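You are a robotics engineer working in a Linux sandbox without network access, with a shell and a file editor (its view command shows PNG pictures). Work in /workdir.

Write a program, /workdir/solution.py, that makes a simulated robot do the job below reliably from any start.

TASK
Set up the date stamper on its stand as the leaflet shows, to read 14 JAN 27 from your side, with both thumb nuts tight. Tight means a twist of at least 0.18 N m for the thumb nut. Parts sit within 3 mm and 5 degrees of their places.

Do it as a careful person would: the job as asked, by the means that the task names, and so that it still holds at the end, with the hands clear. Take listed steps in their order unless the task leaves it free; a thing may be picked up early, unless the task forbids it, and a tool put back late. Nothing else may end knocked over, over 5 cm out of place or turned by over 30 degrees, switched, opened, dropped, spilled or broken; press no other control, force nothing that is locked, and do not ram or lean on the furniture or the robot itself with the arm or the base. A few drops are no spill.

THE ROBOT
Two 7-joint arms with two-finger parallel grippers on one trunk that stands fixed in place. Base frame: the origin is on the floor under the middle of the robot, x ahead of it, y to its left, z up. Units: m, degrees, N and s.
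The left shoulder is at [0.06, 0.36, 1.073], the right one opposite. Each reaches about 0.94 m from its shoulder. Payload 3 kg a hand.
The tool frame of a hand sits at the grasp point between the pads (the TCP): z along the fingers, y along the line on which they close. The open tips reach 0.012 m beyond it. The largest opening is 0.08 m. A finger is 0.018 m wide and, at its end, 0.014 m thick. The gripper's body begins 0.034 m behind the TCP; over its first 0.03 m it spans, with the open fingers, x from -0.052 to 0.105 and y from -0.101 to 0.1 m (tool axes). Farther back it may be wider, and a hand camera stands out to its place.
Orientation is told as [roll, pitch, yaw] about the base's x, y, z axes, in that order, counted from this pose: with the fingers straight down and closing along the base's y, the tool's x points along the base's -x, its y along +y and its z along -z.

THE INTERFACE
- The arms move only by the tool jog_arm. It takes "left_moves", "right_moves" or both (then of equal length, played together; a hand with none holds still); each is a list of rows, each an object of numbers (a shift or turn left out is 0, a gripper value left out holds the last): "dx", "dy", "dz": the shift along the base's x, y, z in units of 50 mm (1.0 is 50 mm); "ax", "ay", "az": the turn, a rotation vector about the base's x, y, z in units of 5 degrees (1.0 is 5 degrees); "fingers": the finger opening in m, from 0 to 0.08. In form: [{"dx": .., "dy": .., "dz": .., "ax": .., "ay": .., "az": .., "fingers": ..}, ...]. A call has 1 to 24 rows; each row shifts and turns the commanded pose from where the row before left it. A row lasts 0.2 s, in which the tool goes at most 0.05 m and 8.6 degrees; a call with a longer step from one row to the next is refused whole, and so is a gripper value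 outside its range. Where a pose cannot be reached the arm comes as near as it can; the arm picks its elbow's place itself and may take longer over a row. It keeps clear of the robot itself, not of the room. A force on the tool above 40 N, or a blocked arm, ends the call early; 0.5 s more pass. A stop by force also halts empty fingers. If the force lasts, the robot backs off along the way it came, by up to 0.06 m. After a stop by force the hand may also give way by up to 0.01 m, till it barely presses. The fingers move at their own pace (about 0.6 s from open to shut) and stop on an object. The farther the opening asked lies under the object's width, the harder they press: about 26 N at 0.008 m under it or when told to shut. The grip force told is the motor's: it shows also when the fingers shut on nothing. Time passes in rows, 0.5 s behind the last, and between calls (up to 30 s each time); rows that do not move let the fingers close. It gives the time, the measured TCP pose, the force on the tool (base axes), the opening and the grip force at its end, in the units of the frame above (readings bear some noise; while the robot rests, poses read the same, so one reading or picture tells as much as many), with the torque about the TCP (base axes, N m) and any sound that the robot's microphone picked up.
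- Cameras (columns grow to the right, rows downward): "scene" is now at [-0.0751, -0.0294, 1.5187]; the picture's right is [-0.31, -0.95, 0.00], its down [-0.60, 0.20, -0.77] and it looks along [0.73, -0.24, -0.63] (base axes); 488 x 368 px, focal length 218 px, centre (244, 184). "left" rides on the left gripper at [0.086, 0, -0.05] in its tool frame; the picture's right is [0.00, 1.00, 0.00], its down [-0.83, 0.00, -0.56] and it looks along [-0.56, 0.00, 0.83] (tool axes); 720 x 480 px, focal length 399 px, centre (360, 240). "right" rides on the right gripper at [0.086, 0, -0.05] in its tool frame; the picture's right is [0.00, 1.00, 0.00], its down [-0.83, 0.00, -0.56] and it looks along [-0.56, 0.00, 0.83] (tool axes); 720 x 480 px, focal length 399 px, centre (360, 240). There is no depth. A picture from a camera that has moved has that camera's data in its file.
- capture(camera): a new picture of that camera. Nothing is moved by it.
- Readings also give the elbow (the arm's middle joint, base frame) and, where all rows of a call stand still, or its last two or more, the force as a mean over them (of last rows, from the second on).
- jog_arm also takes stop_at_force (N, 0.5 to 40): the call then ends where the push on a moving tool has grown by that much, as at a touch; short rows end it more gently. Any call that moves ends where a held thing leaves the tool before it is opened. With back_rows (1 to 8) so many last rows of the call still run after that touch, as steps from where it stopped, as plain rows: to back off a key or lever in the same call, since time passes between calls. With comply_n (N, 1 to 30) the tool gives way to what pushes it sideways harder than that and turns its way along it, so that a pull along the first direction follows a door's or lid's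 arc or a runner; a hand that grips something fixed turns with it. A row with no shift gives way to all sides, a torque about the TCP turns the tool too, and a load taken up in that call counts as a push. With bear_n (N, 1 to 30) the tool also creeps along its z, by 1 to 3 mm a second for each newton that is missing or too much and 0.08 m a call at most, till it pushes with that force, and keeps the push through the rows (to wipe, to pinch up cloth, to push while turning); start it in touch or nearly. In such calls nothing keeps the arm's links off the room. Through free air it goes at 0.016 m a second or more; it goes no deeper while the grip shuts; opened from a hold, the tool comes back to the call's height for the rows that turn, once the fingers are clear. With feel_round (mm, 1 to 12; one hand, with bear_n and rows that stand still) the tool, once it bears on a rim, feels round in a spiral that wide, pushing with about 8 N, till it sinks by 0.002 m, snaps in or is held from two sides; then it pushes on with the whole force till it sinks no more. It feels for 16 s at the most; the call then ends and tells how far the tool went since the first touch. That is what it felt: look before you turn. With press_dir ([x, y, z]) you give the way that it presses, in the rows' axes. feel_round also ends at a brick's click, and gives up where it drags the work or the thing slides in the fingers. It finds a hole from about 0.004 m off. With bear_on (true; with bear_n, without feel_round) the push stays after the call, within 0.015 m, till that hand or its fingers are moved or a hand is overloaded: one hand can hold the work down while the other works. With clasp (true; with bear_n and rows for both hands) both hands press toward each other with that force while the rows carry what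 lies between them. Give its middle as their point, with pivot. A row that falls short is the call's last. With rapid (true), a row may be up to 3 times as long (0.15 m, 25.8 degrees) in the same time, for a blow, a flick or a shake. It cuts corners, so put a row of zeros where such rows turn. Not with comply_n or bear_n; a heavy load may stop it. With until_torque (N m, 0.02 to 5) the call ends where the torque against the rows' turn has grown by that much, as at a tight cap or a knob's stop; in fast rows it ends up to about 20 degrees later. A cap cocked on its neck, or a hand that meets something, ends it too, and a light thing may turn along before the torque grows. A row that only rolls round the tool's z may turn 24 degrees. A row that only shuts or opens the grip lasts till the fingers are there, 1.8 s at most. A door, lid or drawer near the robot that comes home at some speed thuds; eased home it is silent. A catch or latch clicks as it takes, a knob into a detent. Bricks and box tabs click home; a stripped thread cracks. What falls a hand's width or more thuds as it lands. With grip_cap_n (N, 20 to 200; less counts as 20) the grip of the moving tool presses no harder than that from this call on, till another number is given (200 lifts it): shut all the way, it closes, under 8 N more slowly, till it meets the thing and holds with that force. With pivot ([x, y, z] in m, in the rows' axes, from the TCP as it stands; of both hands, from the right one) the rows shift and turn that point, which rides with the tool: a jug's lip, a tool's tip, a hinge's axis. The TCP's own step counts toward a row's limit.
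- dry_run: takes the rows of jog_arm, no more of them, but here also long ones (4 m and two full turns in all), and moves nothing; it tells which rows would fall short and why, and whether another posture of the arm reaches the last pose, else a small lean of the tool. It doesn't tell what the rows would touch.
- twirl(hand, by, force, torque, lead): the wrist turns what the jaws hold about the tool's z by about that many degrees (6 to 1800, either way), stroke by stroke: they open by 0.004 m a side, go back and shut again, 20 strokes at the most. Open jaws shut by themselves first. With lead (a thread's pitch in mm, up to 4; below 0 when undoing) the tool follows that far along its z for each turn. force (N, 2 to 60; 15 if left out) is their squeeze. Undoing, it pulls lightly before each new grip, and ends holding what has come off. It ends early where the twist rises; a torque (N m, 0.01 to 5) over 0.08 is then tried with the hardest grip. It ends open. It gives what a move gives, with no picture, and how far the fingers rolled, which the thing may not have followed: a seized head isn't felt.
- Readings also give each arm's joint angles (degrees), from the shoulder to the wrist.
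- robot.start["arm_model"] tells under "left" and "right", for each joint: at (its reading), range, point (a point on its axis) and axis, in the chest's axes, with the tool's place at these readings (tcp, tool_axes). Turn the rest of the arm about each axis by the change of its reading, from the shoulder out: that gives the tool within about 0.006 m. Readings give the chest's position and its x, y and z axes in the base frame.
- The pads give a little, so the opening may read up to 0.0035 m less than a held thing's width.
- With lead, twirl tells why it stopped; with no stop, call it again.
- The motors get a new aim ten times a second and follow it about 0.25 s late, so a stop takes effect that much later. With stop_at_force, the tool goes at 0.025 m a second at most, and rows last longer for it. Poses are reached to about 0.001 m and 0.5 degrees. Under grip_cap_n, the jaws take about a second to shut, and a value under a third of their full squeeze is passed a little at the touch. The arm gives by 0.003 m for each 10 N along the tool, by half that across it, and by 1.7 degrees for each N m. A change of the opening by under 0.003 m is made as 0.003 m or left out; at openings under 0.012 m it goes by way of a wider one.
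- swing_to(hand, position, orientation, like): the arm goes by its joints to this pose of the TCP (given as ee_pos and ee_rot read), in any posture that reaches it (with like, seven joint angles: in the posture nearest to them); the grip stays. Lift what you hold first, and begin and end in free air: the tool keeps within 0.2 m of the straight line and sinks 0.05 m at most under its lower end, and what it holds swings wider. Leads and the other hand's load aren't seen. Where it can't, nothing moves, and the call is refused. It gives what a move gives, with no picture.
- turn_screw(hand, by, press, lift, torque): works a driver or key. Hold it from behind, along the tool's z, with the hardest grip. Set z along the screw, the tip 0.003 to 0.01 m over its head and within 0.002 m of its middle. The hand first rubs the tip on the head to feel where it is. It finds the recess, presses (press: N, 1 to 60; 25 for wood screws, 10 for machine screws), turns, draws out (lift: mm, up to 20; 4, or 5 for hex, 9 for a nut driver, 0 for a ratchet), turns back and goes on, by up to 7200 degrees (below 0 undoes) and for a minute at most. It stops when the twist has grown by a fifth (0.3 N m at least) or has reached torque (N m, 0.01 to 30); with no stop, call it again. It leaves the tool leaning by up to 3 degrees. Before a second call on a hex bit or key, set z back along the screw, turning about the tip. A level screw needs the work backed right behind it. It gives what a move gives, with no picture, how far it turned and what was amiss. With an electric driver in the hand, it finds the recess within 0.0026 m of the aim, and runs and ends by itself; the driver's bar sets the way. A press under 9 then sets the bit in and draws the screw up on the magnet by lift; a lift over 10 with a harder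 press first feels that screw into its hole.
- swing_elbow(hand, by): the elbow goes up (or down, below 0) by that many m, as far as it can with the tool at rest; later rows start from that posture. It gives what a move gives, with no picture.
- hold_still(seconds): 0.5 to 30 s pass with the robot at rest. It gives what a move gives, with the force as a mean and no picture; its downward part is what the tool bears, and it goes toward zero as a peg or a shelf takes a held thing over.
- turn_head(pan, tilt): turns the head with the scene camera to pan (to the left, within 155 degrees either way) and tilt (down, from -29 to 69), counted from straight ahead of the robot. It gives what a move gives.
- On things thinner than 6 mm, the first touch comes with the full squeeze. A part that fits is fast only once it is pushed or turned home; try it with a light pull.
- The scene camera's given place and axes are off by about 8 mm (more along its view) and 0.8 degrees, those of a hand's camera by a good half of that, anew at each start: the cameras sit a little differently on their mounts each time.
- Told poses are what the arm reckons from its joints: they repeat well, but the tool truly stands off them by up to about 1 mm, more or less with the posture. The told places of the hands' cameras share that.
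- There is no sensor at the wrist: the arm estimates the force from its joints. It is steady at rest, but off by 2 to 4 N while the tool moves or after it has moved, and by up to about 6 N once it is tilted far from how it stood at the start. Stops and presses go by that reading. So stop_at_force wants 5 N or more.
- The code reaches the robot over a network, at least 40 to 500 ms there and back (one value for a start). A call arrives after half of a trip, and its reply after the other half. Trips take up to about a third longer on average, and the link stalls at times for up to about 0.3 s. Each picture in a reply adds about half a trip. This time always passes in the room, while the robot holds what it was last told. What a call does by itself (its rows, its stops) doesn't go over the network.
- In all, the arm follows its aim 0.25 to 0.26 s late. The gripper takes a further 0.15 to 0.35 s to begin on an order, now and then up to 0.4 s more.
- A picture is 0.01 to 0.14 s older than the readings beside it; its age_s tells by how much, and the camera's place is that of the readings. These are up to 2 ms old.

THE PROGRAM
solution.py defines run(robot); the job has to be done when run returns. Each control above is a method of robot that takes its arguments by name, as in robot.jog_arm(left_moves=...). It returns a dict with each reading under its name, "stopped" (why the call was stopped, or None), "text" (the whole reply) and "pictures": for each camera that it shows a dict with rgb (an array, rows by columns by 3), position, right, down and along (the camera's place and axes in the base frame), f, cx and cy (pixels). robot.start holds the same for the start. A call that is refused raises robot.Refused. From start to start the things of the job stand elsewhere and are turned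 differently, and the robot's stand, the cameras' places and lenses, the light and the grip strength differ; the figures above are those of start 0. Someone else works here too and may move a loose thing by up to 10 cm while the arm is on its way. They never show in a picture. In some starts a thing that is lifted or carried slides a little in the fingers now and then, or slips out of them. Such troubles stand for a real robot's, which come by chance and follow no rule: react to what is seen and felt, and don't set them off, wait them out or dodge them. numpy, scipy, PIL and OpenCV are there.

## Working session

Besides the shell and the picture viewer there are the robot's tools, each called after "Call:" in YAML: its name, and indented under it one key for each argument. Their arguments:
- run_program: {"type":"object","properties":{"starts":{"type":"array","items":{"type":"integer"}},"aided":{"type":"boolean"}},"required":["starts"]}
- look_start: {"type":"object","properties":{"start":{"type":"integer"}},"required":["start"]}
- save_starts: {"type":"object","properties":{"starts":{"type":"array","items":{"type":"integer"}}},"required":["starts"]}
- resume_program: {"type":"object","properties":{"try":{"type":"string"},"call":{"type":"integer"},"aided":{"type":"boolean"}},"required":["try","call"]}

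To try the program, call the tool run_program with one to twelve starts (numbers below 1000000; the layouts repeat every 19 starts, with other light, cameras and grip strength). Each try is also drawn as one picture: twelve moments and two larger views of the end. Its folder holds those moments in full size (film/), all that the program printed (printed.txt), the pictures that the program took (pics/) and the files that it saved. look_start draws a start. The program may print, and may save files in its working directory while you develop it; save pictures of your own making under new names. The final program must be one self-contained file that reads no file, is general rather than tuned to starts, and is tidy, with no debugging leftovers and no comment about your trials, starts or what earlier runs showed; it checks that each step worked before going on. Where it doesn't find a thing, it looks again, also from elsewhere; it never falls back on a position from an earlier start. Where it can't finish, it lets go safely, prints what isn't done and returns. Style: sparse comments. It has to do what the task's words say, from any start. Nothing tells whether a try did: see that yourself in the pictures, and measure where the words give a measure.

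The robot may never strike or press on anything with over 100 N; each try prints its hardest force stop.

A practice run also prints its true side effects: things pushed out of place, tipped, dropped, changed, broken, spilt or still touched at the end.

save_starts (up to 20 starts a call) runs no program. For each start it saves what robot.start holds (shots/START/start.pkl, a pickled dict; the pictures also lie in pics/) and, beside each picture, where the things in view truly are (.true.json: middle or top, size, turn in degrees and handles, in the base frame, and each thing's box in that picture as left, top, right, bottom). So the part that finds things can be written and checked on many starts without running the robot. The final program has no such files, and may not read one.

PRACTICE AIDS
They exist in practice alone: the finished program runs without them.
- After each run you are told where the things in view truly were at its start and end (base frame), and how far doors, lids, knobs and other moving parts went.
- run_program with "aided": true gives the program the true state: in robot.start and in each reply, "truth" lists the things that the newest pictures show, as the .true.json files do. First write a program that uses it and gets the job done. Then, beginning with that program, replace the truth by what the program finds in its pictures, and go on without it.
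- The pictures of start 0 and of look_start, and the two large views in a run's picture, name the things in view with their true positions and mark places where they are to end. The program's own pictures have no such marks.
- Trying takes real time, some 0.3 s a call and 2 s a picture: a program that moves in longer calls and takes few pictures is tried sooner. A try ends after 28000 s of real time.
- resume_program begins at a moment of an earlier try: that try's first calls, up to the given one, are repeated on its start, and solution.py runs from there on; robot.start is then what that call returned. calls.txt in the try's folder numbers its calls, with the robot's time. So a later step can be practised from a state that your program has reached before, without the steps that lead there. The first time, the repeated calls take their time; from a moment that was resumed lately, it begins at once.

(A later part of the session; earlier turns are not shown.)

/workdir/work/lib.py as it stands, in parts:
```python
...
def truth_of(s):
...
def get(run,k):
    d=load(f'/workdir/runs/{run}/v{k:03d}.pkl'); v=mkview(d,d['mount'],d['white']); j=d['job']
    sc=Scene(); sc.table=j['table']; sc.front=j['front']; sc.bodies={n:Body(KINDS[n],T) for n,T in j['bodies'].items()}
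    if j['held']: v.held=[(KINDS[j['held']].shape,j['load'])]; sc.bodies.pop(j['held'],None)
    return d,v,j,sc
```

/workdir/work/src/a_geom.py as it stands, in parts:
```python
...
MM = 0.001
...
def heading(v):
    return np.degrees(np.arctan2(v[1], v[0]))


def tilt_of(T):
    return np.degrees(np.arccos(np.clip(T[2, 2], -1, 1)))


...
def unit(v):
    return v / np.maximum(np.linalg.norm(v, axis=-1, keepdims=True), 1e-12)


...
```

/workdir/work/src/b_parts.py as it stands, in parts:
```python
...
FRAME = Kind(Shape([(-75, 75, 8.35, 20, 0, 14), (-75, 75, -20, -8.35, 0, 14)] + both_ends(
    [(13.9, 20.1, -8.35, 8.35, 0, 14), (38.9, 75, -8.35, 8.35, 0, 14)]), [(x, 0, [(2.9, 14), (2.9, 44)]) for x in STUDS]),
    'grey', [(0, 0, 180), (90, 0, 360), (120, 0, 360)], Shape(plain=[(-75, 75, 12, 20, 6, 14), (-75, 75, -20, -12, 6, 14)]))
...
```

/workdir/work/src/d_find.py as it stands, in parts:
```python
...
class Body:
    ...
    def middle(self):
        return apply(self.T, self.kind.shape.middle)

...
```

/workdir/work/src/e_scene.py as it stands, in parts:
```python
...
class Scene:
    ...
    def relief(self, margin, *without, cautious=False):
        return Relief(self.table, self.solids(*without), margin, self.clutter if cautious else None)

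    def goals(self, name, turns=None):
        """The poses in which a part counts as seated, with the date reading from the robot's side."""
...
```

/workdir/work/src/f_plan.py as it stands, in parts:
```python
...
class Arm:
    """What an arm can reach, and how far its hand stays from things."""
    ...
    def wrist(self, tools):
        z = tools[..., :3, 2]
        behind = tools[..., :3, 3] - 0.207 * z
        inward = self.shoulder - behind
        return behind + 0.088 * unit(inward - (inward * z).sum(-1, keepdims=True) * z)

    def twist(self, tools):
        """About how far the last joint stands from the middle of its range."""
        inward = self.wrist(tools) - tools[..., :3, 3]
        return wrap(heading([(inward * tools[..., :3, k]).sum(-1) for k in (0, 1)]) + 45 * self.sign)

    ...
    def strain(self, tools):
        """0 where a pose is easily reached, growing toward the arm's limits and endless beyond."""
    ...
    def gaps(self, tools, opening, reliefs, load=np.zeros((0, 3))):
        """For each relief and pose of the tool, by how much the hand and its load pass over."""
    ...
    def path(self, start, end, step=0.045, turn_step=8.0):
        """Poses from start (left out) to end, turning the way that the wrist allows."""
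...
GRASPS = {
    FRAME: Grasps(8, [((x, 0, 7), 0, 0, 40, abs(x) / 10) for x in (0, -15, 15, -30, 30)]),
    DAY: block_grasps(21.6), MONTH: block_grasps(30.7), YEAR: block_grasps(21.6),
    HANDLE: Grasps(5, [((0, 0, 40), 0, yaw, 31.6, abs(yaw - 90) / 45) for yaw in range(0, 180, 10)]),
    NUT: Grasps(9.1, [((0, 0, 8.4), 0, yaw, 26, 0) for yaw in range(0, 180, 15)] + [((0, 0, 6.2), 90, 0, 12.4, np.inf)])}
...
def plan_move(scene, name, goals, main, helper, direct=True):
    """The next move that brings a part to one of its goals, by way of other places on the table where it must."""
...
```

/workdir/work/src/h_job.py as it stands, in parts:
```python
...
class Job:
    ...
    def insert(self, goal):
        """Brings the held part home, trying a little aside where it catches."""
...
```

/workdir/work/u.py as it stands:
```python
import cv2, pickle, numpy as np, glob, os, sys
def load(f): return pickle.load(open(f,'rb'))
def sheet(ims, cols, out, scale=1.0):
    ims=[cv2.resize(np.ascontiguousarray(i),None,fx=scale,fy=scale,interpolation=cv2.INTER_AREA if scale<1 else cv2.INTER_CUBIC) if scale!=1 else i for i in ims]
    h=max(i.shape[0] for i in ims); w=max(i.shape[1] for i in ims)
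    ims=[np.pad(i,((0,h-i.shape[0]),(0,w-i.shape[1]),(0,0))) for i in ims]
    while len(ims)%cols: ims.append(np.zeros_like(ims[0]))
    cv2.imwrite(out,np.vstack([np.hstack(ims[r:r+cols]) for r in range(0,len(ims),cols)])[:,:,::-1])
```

View /workdir/runs/023_start7/film.png

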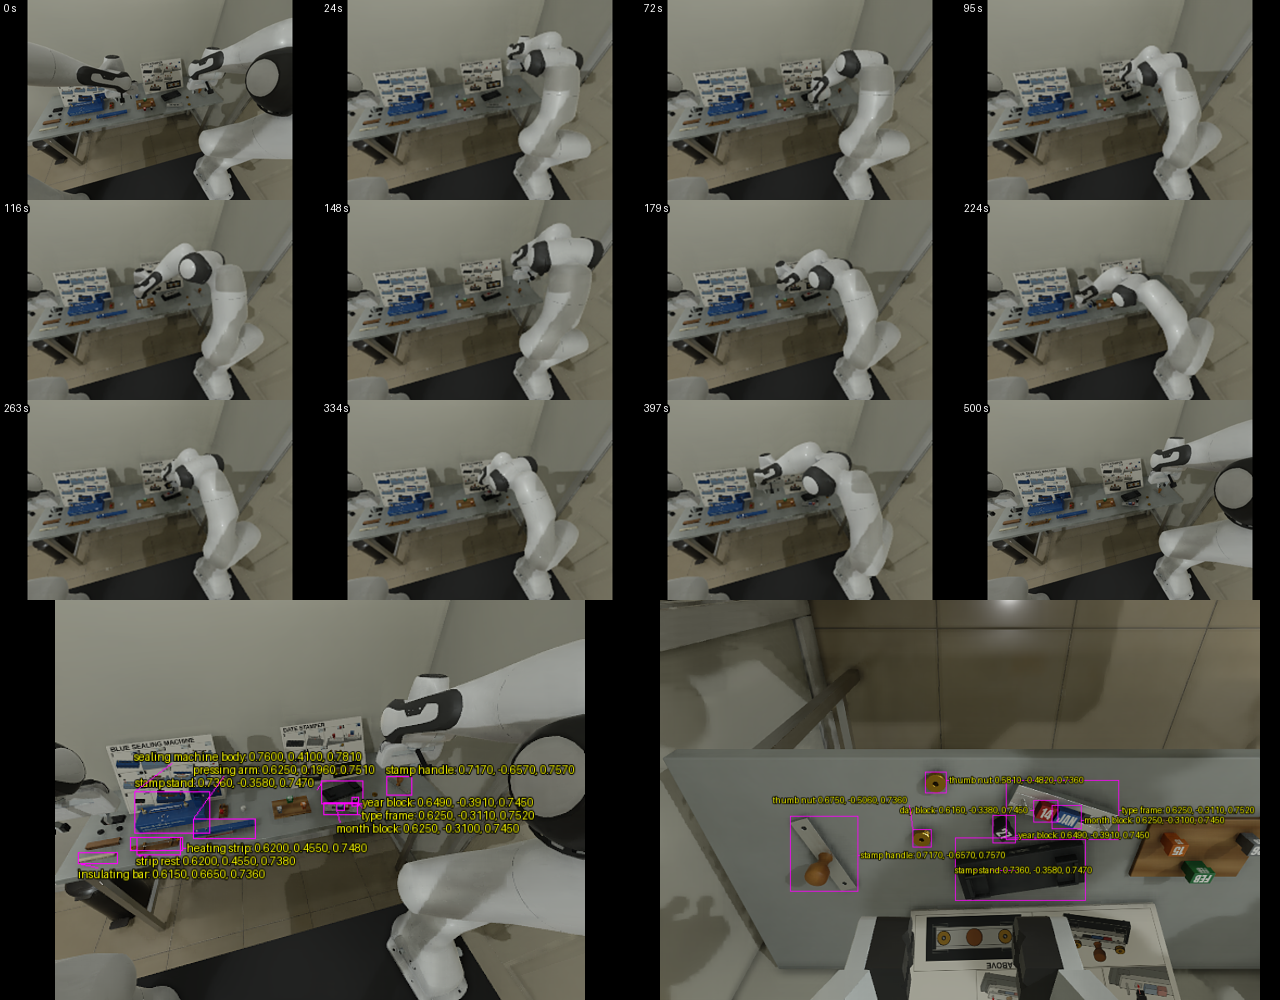

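```bash
cd /workdir/work; cat ov.py show.py; python3 ov.py 023_start7:47:frame 023_start7:48:frame 023_start7:42:frame 023_start7:57:frame
```

```text
from lib import *
ims=[]
for a in sys.argv[1:]:
    run,k,name=a.split(':'); d,v,j,sc=get(run,int(k))
    b=sc.bodies[name] if name in sc.bodies else Body(KINDS[name],v.tool@j['load'])
    if name not in sc.bodies: v.held=[]
    f=fitted(b,[v],sc.solids(name))
    print(a,"score",f.score,'leg',legibility(f,[v],sc.solids(name)).round(2) if f.kind.ink is not None else '', (f.T-b.T)[:3,3]/MM, 'tilt',tilt_of(b.T),'dist',np.linalg.norm(v.eye-b.middle))
    p=apply(f.T,f.kind.paint); p=p[v.visible(p,[*sc.solids(name),*v.own_bodies()])]
    if len(p): print('   colour',v.sample(v.project(p),v.colour(f.kind.colour)).mean(), len(p), np.median(v.sample(v.project(p))/v.white,0))
    e=v.edges(*f.solid,sc.solids(name)).search(inverse(v.camera)@f.T,4)
    im=np.ascontiguousarray(d['pic']['rgb'][::-1,::-1]).astype(np.uint8); ims.append(cv2.resize(im,(540,360)))
    im=np.zeros((360,540,3),np.uint8); q=draw(v,[e],s=5,size=360,gain=1.5); im[:q.shape[0],:q.shape[1]]=q[:360,:540]; ims.append(im)
sheet(ims,2,'v0.png',1)
from lib import *
run=sys.argv[1]; ks=list(map(int,sys.argv[2:]))
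ims=[]
for k in ks:
    d=load(f'/workdir/runs/{run}/v{k:03d}.pkl'); im=np.ascontiguousarray(d['pic']['rgb'][::-1,::-1]).astype(np.uint8)
    cv2.putText(im,f'v{k}',(5,470),0,1,(255,255,0),2); ims.append(im)
n=len(ims); sheet(ims,1 if n==1 else 2 if n<=4 else 3,'v0.png',1 if n==1 else 0.85 if n<=4 else 0.6)
023_start7:47:frame score 0.704191850984047 leg  [-1.67  8.29  0.01] tilt 0.02429916524863651 dist 0.1073114345918925
   colour 0.99718785 36 [1.2  1.17 1.17]
023_start7:48:frame score 0.5849477939525678 leg  [ 0.21 -2.18 -0.  ] tilt 0.024259800297779775 dist 0.3989105666722197
   colour 0.9001573 39 [1.4  1.37 1.39]
023_start7:42:frame score 0.7112088385677428 leg  [ 0.02 -0.03  0.02] tilt 0.02429916524863651 dist 0.12228481896016757
   colour 1.0 48 [1.19 1.16 1.17]
023_start7:57:frame score 0.5768227857654653 leg  [-0.31  1.08  0.01] tilt 0.03832854088172493 dist 0.13318172196037545
   colour 0.9 50 [1.33 1.29 1.3 ]
```

View /workdir/work/v0.png

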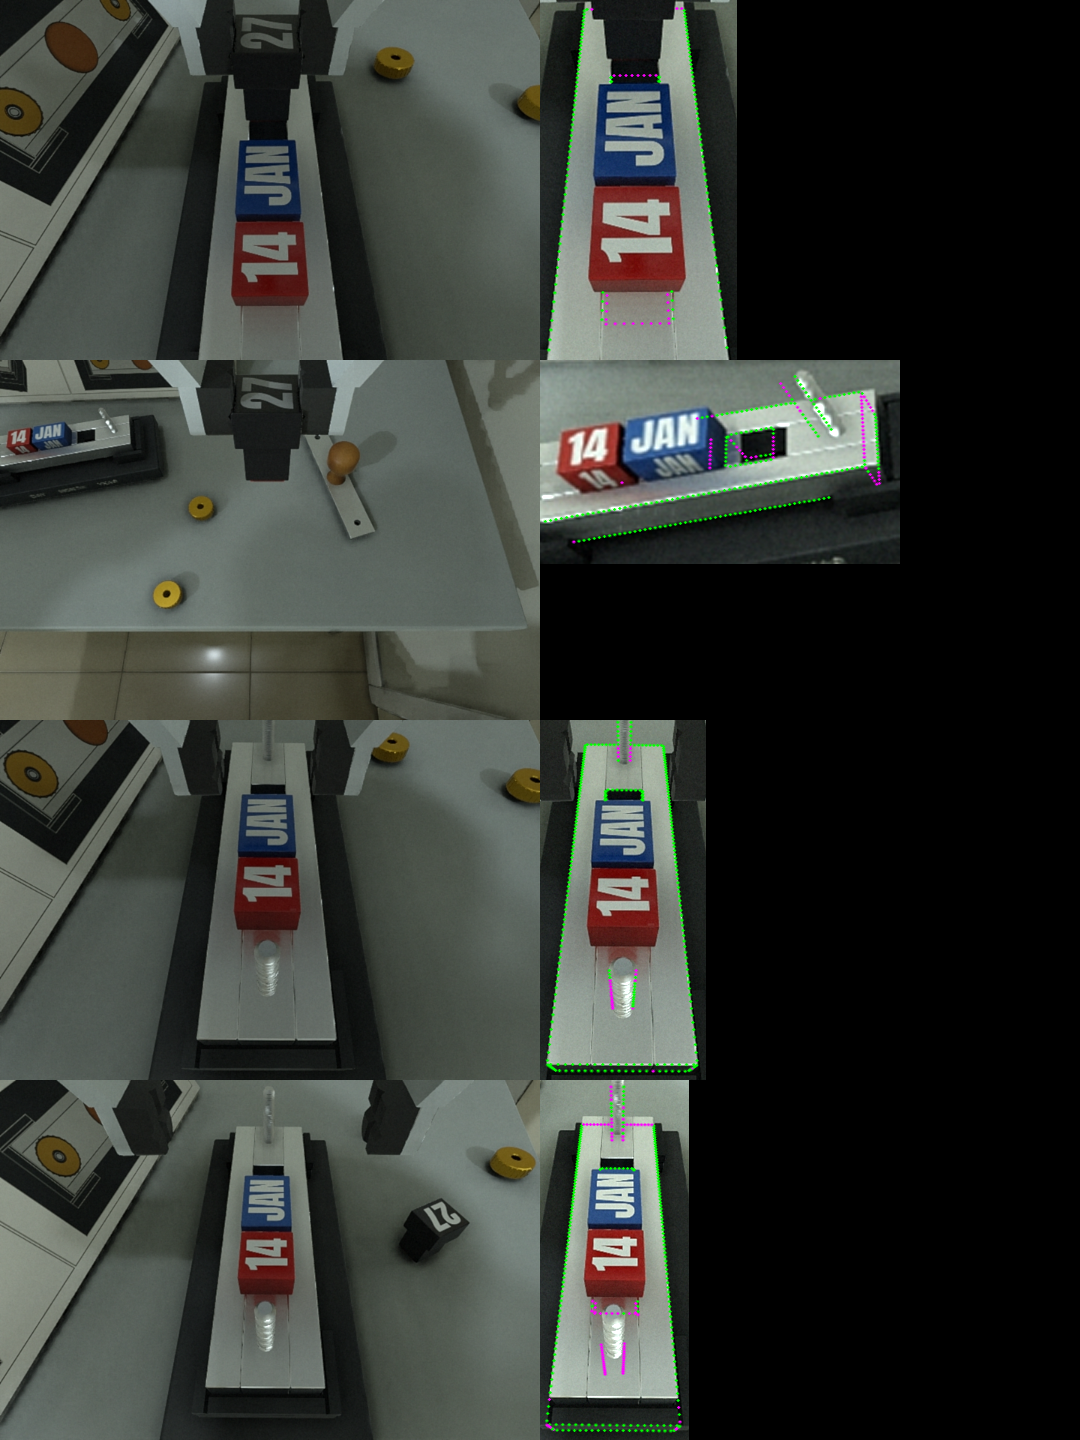

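```bash
cd /workdir/runs; for s in 9 10 11 12 13 16 18; do echo == $s; grep -n -B5 -A1 "SURPRISE\|STOPPED" 023_start$s/log.txt | cut -c1-230 | grep -v "confirm leaflet"; done | head -150
```

```text
== 9
3-v7 right camera [-0.46  6.32  7.95  0.1  -0.33 -0.11] [110.05 118.56 113.61]
4-v7 table 729.60 front 0.55 leaflet 0.74; stand 0.79; board 0.64; frame 0.71; handle 0.67; day 0.90; month 0.80; first nut 0.71; second nut 0.68; spare day 0.81; spare month 0.90; year 0.91; spare year 0.88;
5-v7 FRAME 1.90 right lean 0.01 0.00 seat
6-v8     confirm frame 0.73 [-0.17 -0.38 -0.01] 0.07
7-v9     confirm frame 0.00 [0. 0. 0.] 0.00
8:v9 SURPRISE the frame is not where it was
9-v13   short by [-1.1  0.5  0.9] 0.30 [20.4, 38.8, 2.8, 75.0, -2.0, 66.4, 23.7] 
--
45-v27     confirm stand 0.92 [ 0.22  0.11 -0.01] 0.06
46-v27   sunk [0.44 0.7  3.21] [ 0.4 -0.4 -3.1]
47-v28     held 0.73 [-0.2  -0.02  0.18] 0.56 0.73 [-0.22 -0.02  0.15] 0.62
48-v28     confirm stand 0.94 [-0.12 -0.02  0.  ] 0.02
49-v28   sunk [ 0.37 -0.32  3.76] [ 1.6 -0.9 -3.4]
50:v28 SURPRISE the frame does not go home
--
64-v37     confirm frame 0.77 [-1.15 -0.4  -4.43] 3.15
65-v37 table 729.60 front 0.55 leaflet 0.71; stand 0.78; board 0.63; handle 0.63; day 0.92; month 0.86; first nut 0.72; second nut 0.63; spare day 0.86; spare month 0.84; year 0.80; frame 0.77;
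66-v37 FRAME 1.93 right lean 0.14 0.02 seat
67-v38     confirm frame 0.75 [-0.04  0.03 -0.01] 0.05
68-v39     confirm frame 0.00 [0. 0. 0.] 0.00
69:v39 SURPRISE the frame is not where it was
== 10
41-v31   dry run right hand would fall short: row 3, 4 (row 3: the arm would meet the other arm; short by 0.181 m and 3.0 degrees; no clear posture reaches the last pose from here)
42-v31   dry run right hand would fall short: row 4, 5, 6 (row 4: the arm would meet the other arm; short by 0.003 m and 1.0 degrees; no clear posture reaches the last pose from here; it does with the tool turned by [30.0, 0.0, -5
43-v31   dry run right hand would fall short: row 3, 4 (row 3: the arm would meet the other arm; short by 0.107 m and 16.0 degrees; no clear posture reaches the last pose from here)
44-v31   dry run right hand would fall short: row 3, 4 (row 3: the arm would meet the other arm; short by 0.161 m and 25.0 degrees; no clear posture reaches the last pose from here)
45-v31   dry run right hand would fall short: row 3, 4 (row 3: the arm would meet the other arm; short by 0.181 m and 3.0 degrees; no clear posture reaches the last pose from here)
46:v31 SURPRISE there is no way to take the month to its place
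== 11
3-v7 FRAME 3.40 right lean 0.01 0.01 seat
4-v8     confirm frame 0.66 [-0.01  0.43  0.01] 0.08
5-v9     confirm frame 0.62 [0.04 0.12 0.01] 0.07
6-v9   grip 40.00 24.90 [-0.5 -1.8  0.4]
7-v10   in hand 0.00 [ 0.59  0.6  -0.37] 0.26
8:v10 SURPRISE the fingers missed the frame
--
83-v55     held 0.57 [-0.01 -0.    0.08] 0.04 0.57 [ 0.09 -0.    0.05] 0.33
84-v55     confirm frame 0.79 [ 0.02 -0.45  0.01] 0.00
85-v55   sunk [ 0.1   0.37 15.32] [-0.2 -1.9 -0.4]
86-v56     held 0.60 [ 0.   -0.   -0.02] 0.04 0.60 [ 0.02 -0.   -0.03] 0.07
87-v56     confirm frame 0.80 [ 0.34 -0.86  0.01] 0.01
88:v56   STOPPED: stopped in row 7 (right hand): the force on the tool passed its limit at 40 N (the readings are from after the stop); the commanded pose is now the measured one [ 750.2 -376.9  787.2] [-0.6 -1.9  1.2]
89-v56   sunk [-0.66  0.42  0.13] [-0.6 -1.9  1.2]
== 12
2-v7 table 729.03 front 0.60 leaflet 0.75; stand 0.81; board 0.64; frame 0.76; handle 0.63; day 0.86; month 0.80; first nut 0.70; second nut 0.66; spare day 0.78; spare month 0.82; year 0.87; spare year 0.81;
3-v7 FRAME 3.41 right lean 0.01 0.01 seat
4-v7   short by [-0.44  1.31 -1.42] 0.23 [-25.0, 38.7, 17.9, 108.0, -19.4, 36.1, -88.7] 
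5-v8     confirm frame 0.72 [ 0.44  0.04 -0.01] 0.07
6-v9     confirm frame 0.00 [0. 0. 0.] 0.00
7:v9 SURPRISE the frame is not where it was
== 13
71-v47     held 0.67 [-0.03 -0.01 -0.03] 0.13 0.66 [ 0.26 -0.02 -0.09] 0.96
72-v48     held 0.58 [ 0.01 -0.08 -0.07] 0.07 0.60 [ 0.3  -0.08 -0.16] 1.11
73-v48     confirm frame 0.80 [-0.35  2.48  0.  ] 0.05
74-v49     held 0.57 [ 0.01 -0.02 -0.  ] 0.04 0.58 [ 0.2  -0.02 -0.  ] 0.74
75-v49     confirm frame 0.83 [ 0.12 -1.03  0.  ] 0.01
76:v49   STOPPED: stopped in row 7 (right hand): the force on the tool passed its limit at 40 N (the readings are from after the stop); the commanded pose is now the measured one [ 676.9 -371.8  787.3] [-0.4  0.5  3.9]
77-v49   sunk [-0.18 -0.31  0.36] [-0.4  0.5  3.9]
== 16
45-v32     held 0.58 [ 0.12 -0.03 -0.05] 0.42 0.59 [ 0.3  -0.02  0.03] 1.10
46-v33     held 0.58 [ 0.02 -0.03  0.02] 0.09 0.58 [ 0.06 -0.03  0.05] 0.22
47-v33     confirm frame 0.80 [0.32 0.44 0.  ] 0.01
48-v34     held 0.61 [ 0.01 -0.    0.03] 0.05 0.61 [0.05 0.   0.04] 0.18
49-v34     confirm frame 0.76 [ 0.01 -0.43 -0.01] 0.01
50:v34   STOPPED: stopped in row 7 (right hand): the force on the tool passed its limit at 40 N (the readings are from after the stop); the commanded pose is now the measured one [ 752.5 -381.3  786.6] [ 2.6 -1.8 -2.5]
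51-v34   sunk [ 0.23  0.68 -0.12] [ 2.6 -1.8 -2.5]
== 18
1-v7 right camera [ 3.7  -6.96 -4.3  -0.03 -0.13  0.33] [ 98.93 101.5   95.23]
2-v7 table 729.77 front 0.55 leaflet 0.69; stand 0.74; board 0.60; frame 0.64; handle 0.61; day 0.84; month 0.84; first nut 0.65; second nut 0.64; spare day 0.76; spare month 0.77; year 0.36; spare year 0.74;
3:v7 SURPRISE there is no way to take the frame to its place
4-v7   short by [-1.1  0.9  0.6] 0.25 [-10.7, 18.9, -11.0, 108.6, -0.9, 63.8, -21.1] 
--
14-v15     confirm spare day 0.74 [-0.12 -0.14  0.  ] 0.15
15-v15     confirm spare month 0.78 [ 0.02 -0.14  0.01] 0.25
16-v15     confirm year 0.37 [ 0.01 -0.1   0.  ] 0.17
17-v15     confirm spare year 0.71 [-0.06 -0.25  0.  ] 0.16
18-v15 table 729.77 front 0.55 leaflet 0.66; stand 0.74; board 0.61; frame 0.64; handle 0.61; day 0.81; month 0.82; first nut 0.64; second nut 0.64; spare day 0.74; spare month 0.78; spare year 0.71; year 0.37;
19:v15 SURPRISE there is no way to take the frame to its place
--
29-v23     confirm spare day 0.75 [-0.    0.06 -0.  ] 0.03
30-v23     confirm spare month 0.76 [ 0.    0.18 -0.01] 0.26
31-v23     confirm spare year 0.71 [-0.07  0.36 -0.  ] 0.07
32-v23     confirm year 0.38 [-0.05  0.22 -0.  ] 0.02
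33-v23 table 729.77 front 0.55 leaflet 0.70; stand 0.75; board 0.62; frame 0.64; handle 0.62; day 0.81; month 0.83; first nut 0.66; second nut 0.64; spare day 0.75; spare month 0.76; spare year 0.71; year 0.38;
34:v23 SURPRISE there is no way to take the frame to its place
--
44-v31     confirm spare day 0.75 [ 0.05 -0.02 -0.  ] 0.48
45-v31     confirm spare month 0.76 [ 0.   -0.13 -0.  ] 0.31
46-v31     confirm spare year 0.73 [-0.03  0.01  0.  ] 0.34
47-v31     confirm year 0.41 [ 0.04 -0.12 -0.  ] 0.05
48-v31 table 729.77 front 0.55 leaflet 0.70; stand 0.74; board 0.63; frame 0.63; handle 0.61; day 0.83; month 0.84; first nut 0.64; second nut 0.63; spare day 0.75; spare month 0.76; spare year 0.73; year 0.41;
49:v31 SURPRISE there is no way to take the frame to its place
--
59-v39     confirm spare day 0.73 [-0.05  0.06 -0.01] 0.22
60-v39     confirm spare month 0.75 [-0.06  0.02 -0.  ] 0.21
61-v39     confirm spare year 0.72 [ 0.16 -0.01  0.  ] 0.14
62-v39     confirm year 0.40 [-0.06  0.07 -0.  ] 0.04
63-v39 table 729.77 front 0.55 leaflet 0.70; stand 0.76; board 0.62; frame 0.64; handle 0.61; day 0.81; month 0.83; first nut 0.64; second nut 0.63; spare day 0.73; spare month 0.75; spare year 0.72; year 0.40;
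64:v39 SURPRISE there is no way to take the frame to its place
```

```bash
cd /workdir/work; python3 ov.py 023_start9:9:frame 023_start9:39:frame 023_start12:9:frame 023_start11:10:frame; sed -n 1,110p ../runs/023_start9/log.txt | cut -c1-200 | grep -v "confirm \(leaflet\|board\|spare\|first\|second\|handle\|year\|month\|day\)"
```

```text
023_start9:9:frame score 0.0 leg  [0. 0. 0.] tilt 0.01098545817964633 dist 0.10662411720018244
   colour 1.0 32 [1.11 1.1  1.09]
023_start9:39:frame score 0.0 leg  [0. 0. 0.] tilt 0.1437543276931998 dist 0.1067898106399742
   colour 1.0 32 [1.06 1.06 1.07]
023_start12:9:frame score 0.0 leg  [0. 0. 0.] tilt 0.008774422470343705 dist 0.12369439058900902
   colour 1.0 34 [1.04 1.01 0.95]
023_start11:10:frame score 0.0 leg  [0. 0. 0.] tilt 0.005488156283032813 dist 0.1257494785160262
   colour 0.9747429 35 [0.98 0.96 0.92]
v4   short by [-1.5 -0.5  0.5] 0.10 [3.1, 27.6, -0.7, 93.4, 0.3, 59.0, 2.2] 
v6   short by [1.4 0.6 0. ] 0.22 [11.1, 23.2, -14.2, 104.5, 6.7, 53.0, 74.0] 
v7 right camera [-0.46  6.32  7.95  0.1  -0.33 -0.11] [110.05 118.56 113.61]
v7 table 729.60 front 0.55 leaflet 0.74; stand 0.79; board 0.64; frame 0.71; handle 0.67; day 0.90; month 0.80; first nut 0.71; second nut 0.68; spare day 0.81; spare month 0.90; year 0.91; spare year
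v7 FRAME 1.90 right lean 0.01 0.00 seat
v8     confirm frame 0.73 [-0.17 -0.38 -0.01] 0.07
v9     confirm frame 0.00 [0. 0. 0.] 0.00
v9 SURPRISE the frame is not where it was
v13   short by [-1.1  0.5  0.9] 0.30 [20.4, 38.8, 2.8, 75.0, -2.0, 66.4, 23.7] 
v17     confirm stand 0.80 [-0.09  0.03  0.01] 0.02
v17 table 729.60 front 0.55 leaflet 0.73; stand 0.80; board 0.66; handle 0.67; day 0.89; month 0.87; first nut 0.71; second nut 0.68; spare day 0.82; spare month 0.88; year 0.91; spare year 0.88; fram
v17 FRAME 3.04 right lean 0.02 0.01 seat
v18     confirm frame 0.77 [ 0.07 -0.78 -0.  ] 0.01
v19     confirm frame 0.74 [ 0.24 -0.11 -0.03] 0.03
v19   grip 39.60 41.80 [-0.4 -0.5 -0.3]
v20   in hand 0.73 [ 0.11 -0.1   0.13] 0.28
v21     held 0.76 [-0.16 -0.03 -0.12] 0.45 0.76 [-0.18 -0.02 -0.15] 0.50
v21   short by [ 1.61  0.38 -1.02] 0.14 [20.7, 52.1, -20.5, 84.8, 22.9, 46.8, 86.9] 
v22     held 0.75 [ 0.04 -0.04  0.08] 0.22 0.75 [ 0.04 -0.04  0.08] 0.22
v22     confirm stand 0.86 [-0.64 -4.92  0.  ] 0.30
v23     held 0.76 [ 0.   -0.    0.03] 0.05 0.76 [0.   0.   0.03] 0.05
v23     confirm stand 0.93 [ 0.02 -0.16  0.01] 0.12
v23   sunk [ 0.19 -0.26  4.71] [1.2 0.1 1.7]
v24     held 0.76 [-0.13  0.01  0.17] 0.35 0.76 [-0.15  0.    0.15] 0.39
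v24     confirm stand 0.91 [ 0.13  0.26 -0.01] 0.02
v24   sunk [-0.06  0.14  4.64] [ 0.8  0.3 -2.4]
v25     held 0.76 [-0.2  -0.01  0.31] 0.56 0.76 [-0.22 -0.01  0.29] 0.61
v25     confirm stand 0.95 [ 0.05  0.09 -0.01] 0.06
v25   sunk [0.85 0.1  4.78] [ 0.8  0.3 -0.9]
v26     held 0.76 [-0.12  0.01  0.12] 0.33 0.76 [-0.12  0.01  0.11] 0.35
v26     confirm stand 0.92 [-0.13  0.07 -0.  ] 0.03
v26   sunk [-0.3   0.31  3.65] [ 0.6  1.5 -1.5]
v27     held 0.73 [-0.41 -0.01  0.51] 1.09 0.73 [-0.45 -0.01  0.47] 1.20
v27     confirm stand 0.92 [ 0.22  0.11 -0.01] 0.06
v27   sunk [0.44 0.7  3.21] [ 0.4 -0.4 -3.1]
v28     held 0.73 [-0.2  -0.02  0.18] 0.56 0.73 [-0.22 -0.02  0.15] 0.62
v28     confirm stand 0.94 [-0.12 -0.02  0.  ] 0.02
v28   sunk [ 0.37 -0.32  3.76] [ 1.6 -0.9 -3.4]
v28 SURPRISE the frame does not go home
v36     confirm stand 0.78 [0.59 4.76 0.02] 0.20
v36   down [ 0.01  1.02 -1.26] [2.3 1.9 2.7]
v37     confirm frame 0.77 [-1.15 -0.4  -4.43] 3.15
v37 table 729.60 front 0.55 leaflet 0.71; stand 0.78; board 0.63; handle 0.63; day 0.92; month 0.86; first nut 0.72; second nut 0.63; spare day 0.86; spare month 0.84; year 0.80; frame 0.77;
v37 FRAME 1.93 right lean 0.14 0.02 seat
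v38     confirm frame 0.75 [-0.04  0.03 -0.01] 0.05
v39     confirm frame 0.00 [0. 0. 0.] 0.00
v39 SURPRISE the frame is not where it was
v47     confirm stand 0.80 [-0.11 -0.36  0.01] 0.14
v47 table 729.60 front 0.55 leaflet 0.74; stand 0.80; board 0.64; handle 0.66; day 0.87; month 0.86; first nut 0.71; second nut 0.70; spare day 0.80; spare month 0.88; year 0.92; frame 0.66; spare yea
v47 FRAME 4.40 right lean 0.14 0.02 seat
v48     confirm frame 0.79 [ 0.23 -0.5  -0.01] 0.13
v49     confirm frame 0.77 [ 0.02 -0.41 -0.03] 0.02
v49   grip 39.60 41.60 [0.3 0.4 0.1]
v50   in hand 0.77 [-0.35 -0.07 -0.36] 0.32
v51     held 0.79 [-0.07 -0.04 -0.03] 0.23 0.79 [-0.08 -0.03 -0.04] 0.25
v52     held 0.78 [ 0.04 -0.02  0.03] 0.12 0.78 [ 0.04 -0.02  0.03] 0.13
v52     confirm stand 0.88 [-0.15  0.01 -0.  ] 0.15
v53     held 0.78 [ 0.01 -0.01  0.  ] 0.04 0.78 [ 0.01 -0.01  0.  ] 0.04
v53     confirm stand 0.97 [ 0.2   0.18 -0.01] 0.06
v53   sunk [ 0.24 -0.57  0.5 ] [ 0.9  0.1 -2.4]
v54     confirm frame 0.77 [ 0.31 -0.02  0.01] 0.05
v54 DAY 0.64 right lean 0.91 0.02 seat
v54   short by [ 1.07 -0.74  1.13] 0.33 [16.2, 62.9, 21.6, 58.9, -21.9, 61.0, -97.6] 
v56   grip 20.10 41.30 [-0.2  1.1  0.7]
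v57   in hand 0.67 [-0.24 -0.14 -0.14] 0.42
v58     held 0.70 [0.07 0.03 0.09] 0.32 0.70 [0.26 0.04 0.32] 0.96
v59     held 0.63 [ 0.04  0.03 -0.2 ] 0.18 0.65 [0.43 0.03 0.26] 1.58
v59     confirm frame 0.82 [0.03 0.11 0.01] 0.06
v60     held 0.65 [0.06 0.03 0.11] 0.27 0.65 [0.16 0.03 0.21] 0.62
v60     confirm frame 0.78 [ 0.14 -0.26  0.02] 0.06
v60   sunk [ 0.32 -0.31  0.69] [ 1.4 -1.3  0.3]
v61 MONTH 0.58 right lean 0.01 0.03 seat
v63   grip 20.10 41.80 [0.8 0.1 0.5]
```

View /workdir/work/v0.png

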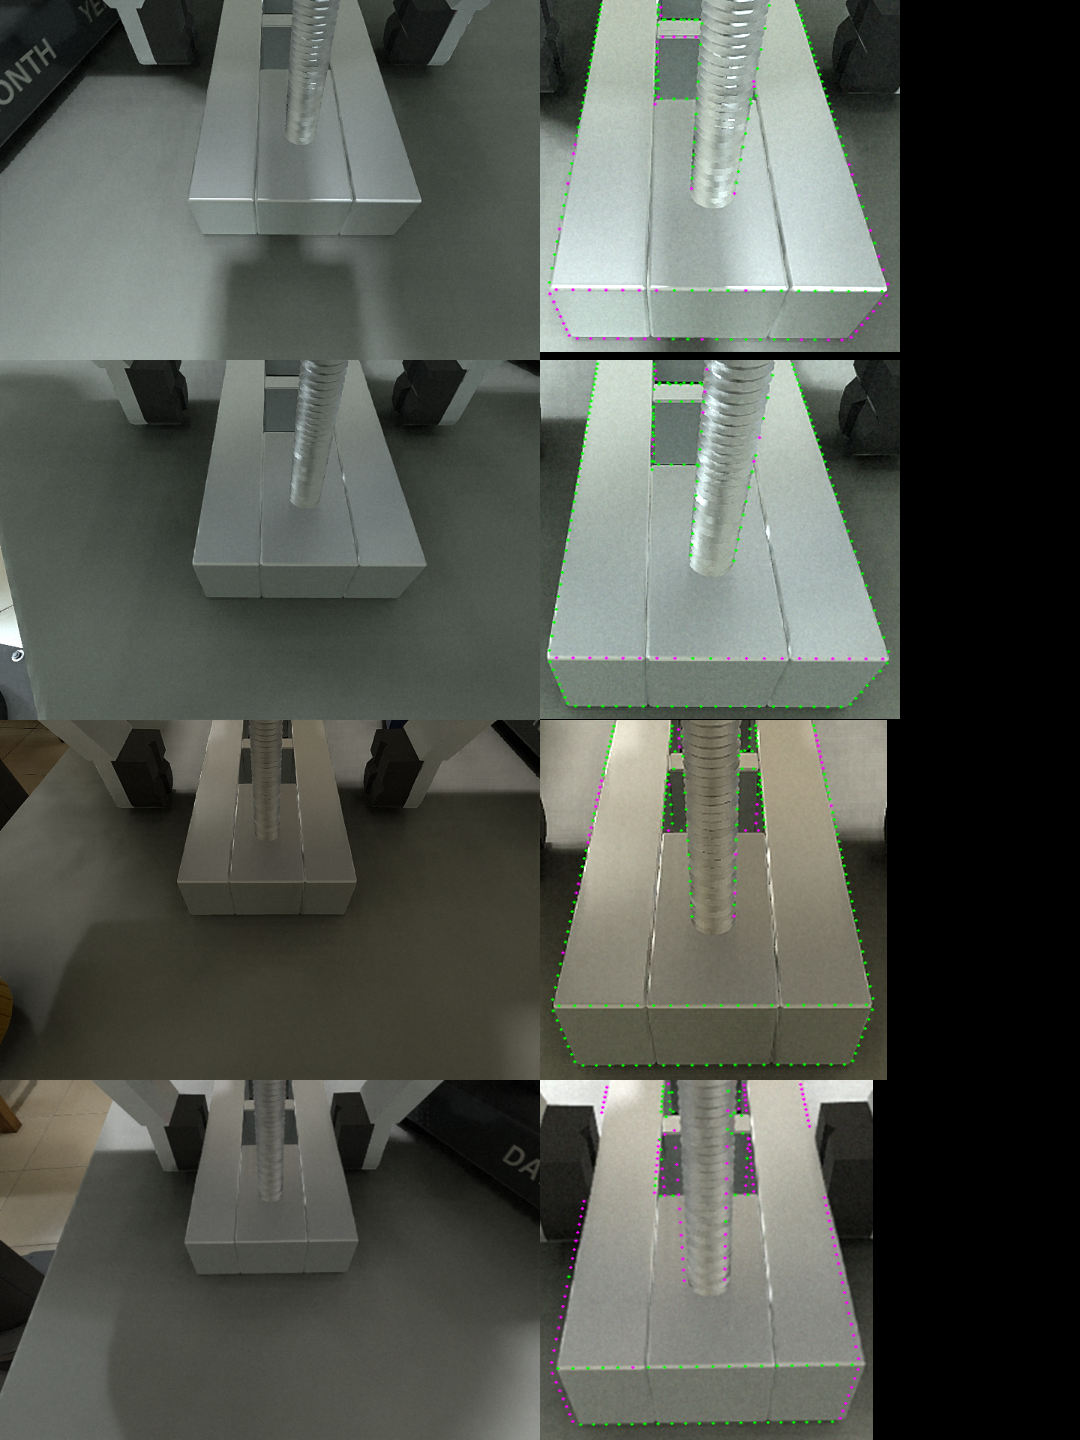

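```bash
cd /workdir/work; python3 - <<'E'
from lib import *
d,v,j,sc=get('023_start18',16)
for n,b in sc.bodies.items(): print(n,(b.middle*1000).round(),tilt_of(b.T).round(),heading(b.T[:,0]).round())
for t in truth_of(18): print(t['name'],t['centre'],t.get('yaw'),t.get('size'))
E
python3 show.py 023_start18 1 4 5 3
```

```text
leaflet [ 916. -300.  863.] 61.0 -89.0
stand [ 776. -298.  747.] 0.0 88.0
board [692. -65. 734.] 0.0 92.0
frame [ 633. -271.  752.] 0.0 165.0
handle [ 709. -641.  757.] 0.0 28.0
day [594. -81. 745.] 0.0 94.0
month [831. -19. 745.] 0.0 101.0
first nut [ 734. -439.  736.] 0.0 0.0
second nut [ 612. -411.  736.] 0.0 0.0
spare day [ 667. -121.  753.] 0.0 -88.0
spare month [720. -65. 753.] 0.0 -89.0
spare year [663. -11. 753.] 0.0 -88.0
year [681. -56. 753.] 0.0 -86.0
stamp stand [0.776, -0.299, 0.747] -92.0 [0.19, 0.08, 0.035]
type frame [0.633, -0.271, 0.752] 165.0 [0.15, 0.04, 0.044]
month block [0.831, -0.019, 0.745] 101.0 [0.031, 0.021, 0.031]
day block [0.594, -0.081, 0.745] 94.0 [0.022, 0.021, 0.031]
year block [0.681, -0.056, 0.753] -86.0 [0.022, 0.021, 0.031]
stamp handle [0.709, -0.641, 0.757] 28.0 [0.15, 0.032, 0.054]
thumb nut [0.611, -0.411, 0.736] -31.0 [0.026, 0.026, 0.013]
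thumb nut [0.734, -0.44, 0.736] 51.0 [0.026, 0.026, 0.013]
year block [0.663, -0.011, 0.753] -88.0 [0.022, 0.021, 0.031]
day block [0.667, -0.121, 0.753] -88.0 [0.022, 0.021, 0.031]
month block [0.72, -0.065, 0.753] -88.0 [0.031, 0.021, 0.031]
type board [0.693, -0.065, 0.734] -88.0 [0.17, 0.115, 0.008]
pressing arm [0.625, 0.196, 0.751] -90.0 [0.242, 0.026, 0.042]
timer knob [0.74, 0.12, 0.738] -55.0 [0.024, 0.024, 0.016]
hinge pin [0.749, 0.21, 0.755] -90.0 [0.016, 0.064, 0.016]
pin rest [0.749, 0.21, 0.743] -90.0 [0.04, 0.075, 0.027]
```

View /workdir/work/v0.png

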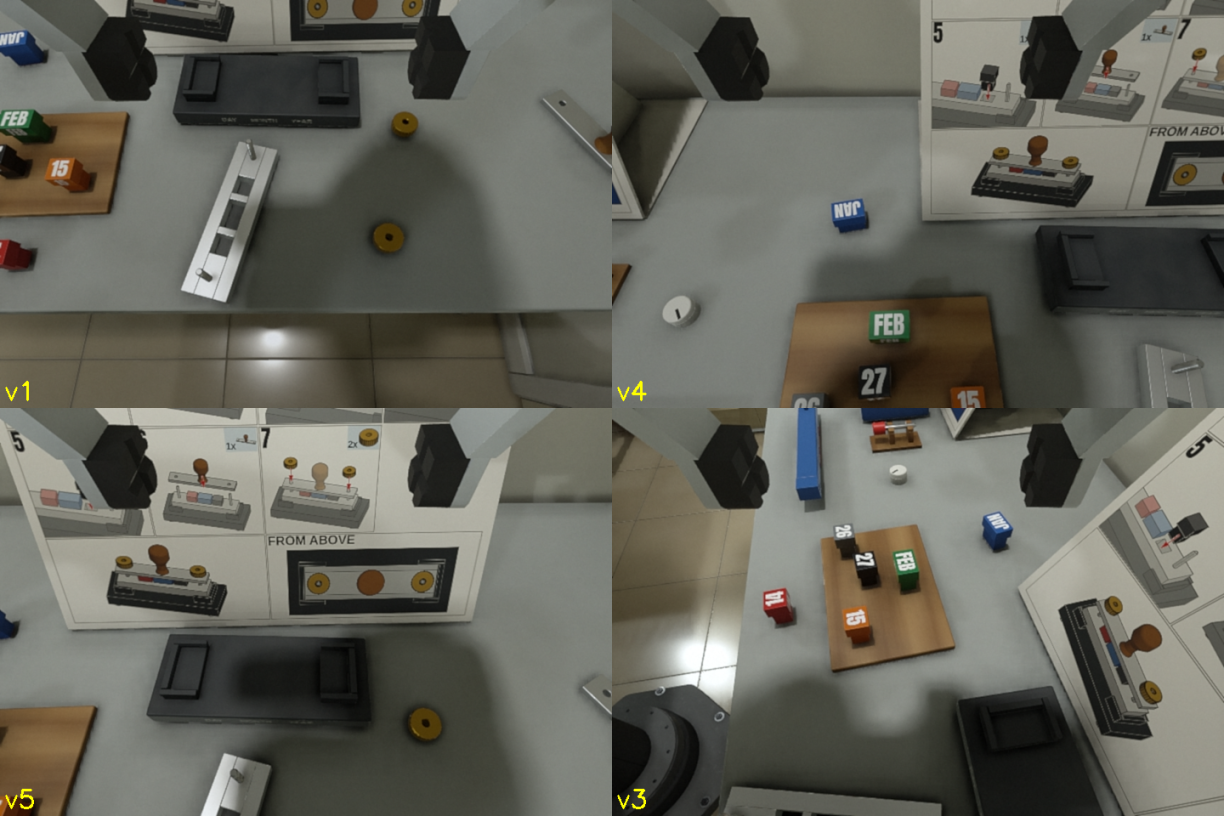

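```bash
cd /workdir/work; python3 - <<'E'
from lib import *
d,v,j,sc=get('023_start18',16)
tb,fr,bs,cl=load('../runs/023_start18/scene.pkl'); sc.clutter=cl
R,L=Arm('right'),Arm('left')
name='frame'; g=GRASPS[FRAME]
rel=sc.relief(2*MM,name),sc.relief(8*MM,name,cautious=True)
fin=np.where(np.isfinite(g.final))[0]
for k,goal in enumerate(sc.goals(name)):
    t=goal@g.poses[fin]
    print('goal',k,goal[:3,3]*1000,heading(goal[:,0]))
    print(' strain',R.strain(t),'\n twist',R.twist(t),'\n stretch',np.linalg.norm(R.wrist(t)-R.shoulder,axis=1)*1000,'\n gaps',R.gaps(t,0.05,rel)*1000)
t=sc.bodies[name].T@g.poses[fin]
print('here strain',R.strain(t),'\n twist',R.twist(t),'\n gaps',R.gaps(t,0.05,rel)*1000)
print(sc.bodies['leaflet'].T)
print(plan_move(sc,name,sc.goals(name),R,L))
E
```

```text
goal 0 [ 775.69 -298.37  759.5 ] -91.7045275296704
 strain [0.83 0.   0.98 0.   0.68 0.   1.12 0.   0.53 0.  ] 
 twist [-141.63   38.37 -142.82   37.18 -140.44   39.56 -143.99   36.01 -139.24   40.76] 
 stretch [636.93 636.93 638.8  638.8  635.37 635.37 640.97 640.97 634.12 634.12] 
 gaps [[ -4.63  -4.63  -4.63  -4.63  -0.97  -0.97  -5.86  -5.86   0.25   0.25]
 [-15.63 -15.63 -15.63 -15.63 -10.74 -10.74 -15.63 -15.63 -10.74 -10.74]]
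goal 1 [ 775.69 -298.37  759.5 ] 88.2954724703296
 strain [0.   0.83 0.   0.68 0.   0.98 0.   0.53 0.   1.12] 
 twist [  38.37 -141.63   39.56 -140.44   37.18 -142.82   40.76 -139.24   36.01 -143.99] 
 stretch [636.93 636.93 635.37 635.37 638.8  638.8  634.12 634.12 640.97 640.97] 
 gaps [[ -4.63  -4.63  -0.97  -0.97  -4.63  -4.63   0.25   0.25  -5.86  -5.86]
 [-15.63 -15.63 -10.74 -10.74 -15.63 -15.63 -10.74 -10.74 -15.63 -15.63]]
here strain [0. 0. 0. 0. 0. 0. 0. 0. 0. 0.] 
 twist [111.38 -68.62 111.96 -68.04 110.77 -69.23 112.51 -67.49 110.13 -69.87] 
 gaps [[3.   3.   3.   3.   3.   3.   3.   3.   2.99 2.99]
 [3.   3.   3.   3.   3.   3.   3.   3.   2.99 2.99]]
[[ 0.02  0.49 -0.87  0.84]
 [-1.    0.01 -0.02 -0.3 ]
 [ 0.    0.87  0.49  0.73]
 [ 0.    0.    0.    1.  ]]
None
```

```bash
cd /workdir/work; cat > cmp.py <<'E'
from lib import *
N={'stand':'stamp stand','frame':'type frame','handle':'stamp handle','day':'day block','month':'month block','year':'year block','first nut':'thumb nut','second nut':'thumb nut','board':'type board','spare day':'day block','spare month':'month block','spare year':'year block'}
for run in sorted(glob.glob('../runs/'+sys.argv[1]+'*')):
    r=run.split('/')[-1]; s=int(r.split('start')[1])
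    if not os.path.exists(run+'/v008.pkl'): continue
    d,v,j,sc=get(r,8); tr=truth_of(s); out=[]
    for n,b in sc.bodies.items():
        if n in N:
            ds=[np.linalg.norm(np.array(t['centre'])[:2]-b.middle[:2])*1000 for t in tr if t['name']==N[n]]
            if not ds or min(ds)>3: out.append(f'{n} {min(ds) if ds else -1:.0f}')
    L=sc.bodies['leaflet'].T; st=sc.bodies['stand']
    print(r,'stand-leaflet %.0f'%(-(st.middle-L[:3,3])@unit(L[:3,1]*(1,1,0))*1000),'stand',(st.middle*1000).round(),heading(st.T[:,0]).round(),out)
E
python3 cmp.py 02; python3 - <<'E'
import sys; sys.path.insert(0,'/workdir/work')
from lib import *
for s in range(19):
    t=[t for t in truth_of(s) if t['name']=='stamp stand'][0]; print(s,t['centre'],t['yaw'],end='; ')
E
```

```text
020_start1 stand-leaflet 76 stand [ 768. -331.  747.] 83.0 []
020_start2 stand-leaflet 68 stand [ 771. -296.  748.] 90.0 []
020_start3 stand-leaflet 98 stand [ 744. -316.  747.] 86.0 ['board -1', 'spare month 74']
020_start4 stand-leaflet 92 stand [ 734. -314.  747.] 78.0 []
020_start5 stand-leaflet 66 stand [ 767. -354.  747.] 92.0 ['board -1', 'spare day 139', 'spare month 145']
020_start6 stand-leaflet 94 stand [ 740. -374.  747.] 110.0 []
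023_start10 stand-leaflet 107 stand [ 731. -310.  747.] 107.0 []
023_start11 stand-leaflet 106 stand [ 738. -348.  747.] 113.0 []
023_start12 stand-leaflet 68 stand [ 819. -374.  747.] 96.0 []
023_start13 stand-leaflet 166 stand [ 673. -343.  747.] 98.0 []
023_start16 stand-leaflet 70 stand [ 750. -353.  747.] 93.0 []
023_start18 stand-leaflet 63 stand [ 776. -298.  747.] 88.0 []
023_start7 stand-leaflet 100 stand [ 737. -357.  748.] 103.0 []
023_start9 stand-leaflet 72 stand [ 771. -292.  747.] 85.0 []
0 [0.744, -0.331, 0.747] -93.0; 1 [0.769, -0.331, 0.747] -97.0; 2 [0.771, -0.296, 0.747] -90.0; 3 [0.744, -0.316, 0.747] -94.0; 4 [0.734, -0.314, 0.747] -102.0; 5 [0.766, -0.354, 0.747] -88.0; 6 [0.741, -0.374, 0.747] 110.0; 7 [0.736, -0.358, 0.747] -78.0; 8 [0.733, -0.363, 0.747] -70.0; 9 [0.771, -0.293, 0.747] -95.0; 10 [0.731, -0.31, 0.747] -73.0; 11 [0.737, -0.348, 0.747] -67.0; 12 [0.82, -0.373, 0.747] -84.0; 13 [0.673, -0.345, 0.747] -82.0; 14 [0.756, -0.347, 0.747] -98.0; 15 [0.768, -0.326, 0.747] -90.0; 16 [0.751, -0.354, 0.747] -87.0; 17 [0.673, -0.436, 0.747] 83.0; 18 [0.776, -0.299, 0.747] -92.0; 
```

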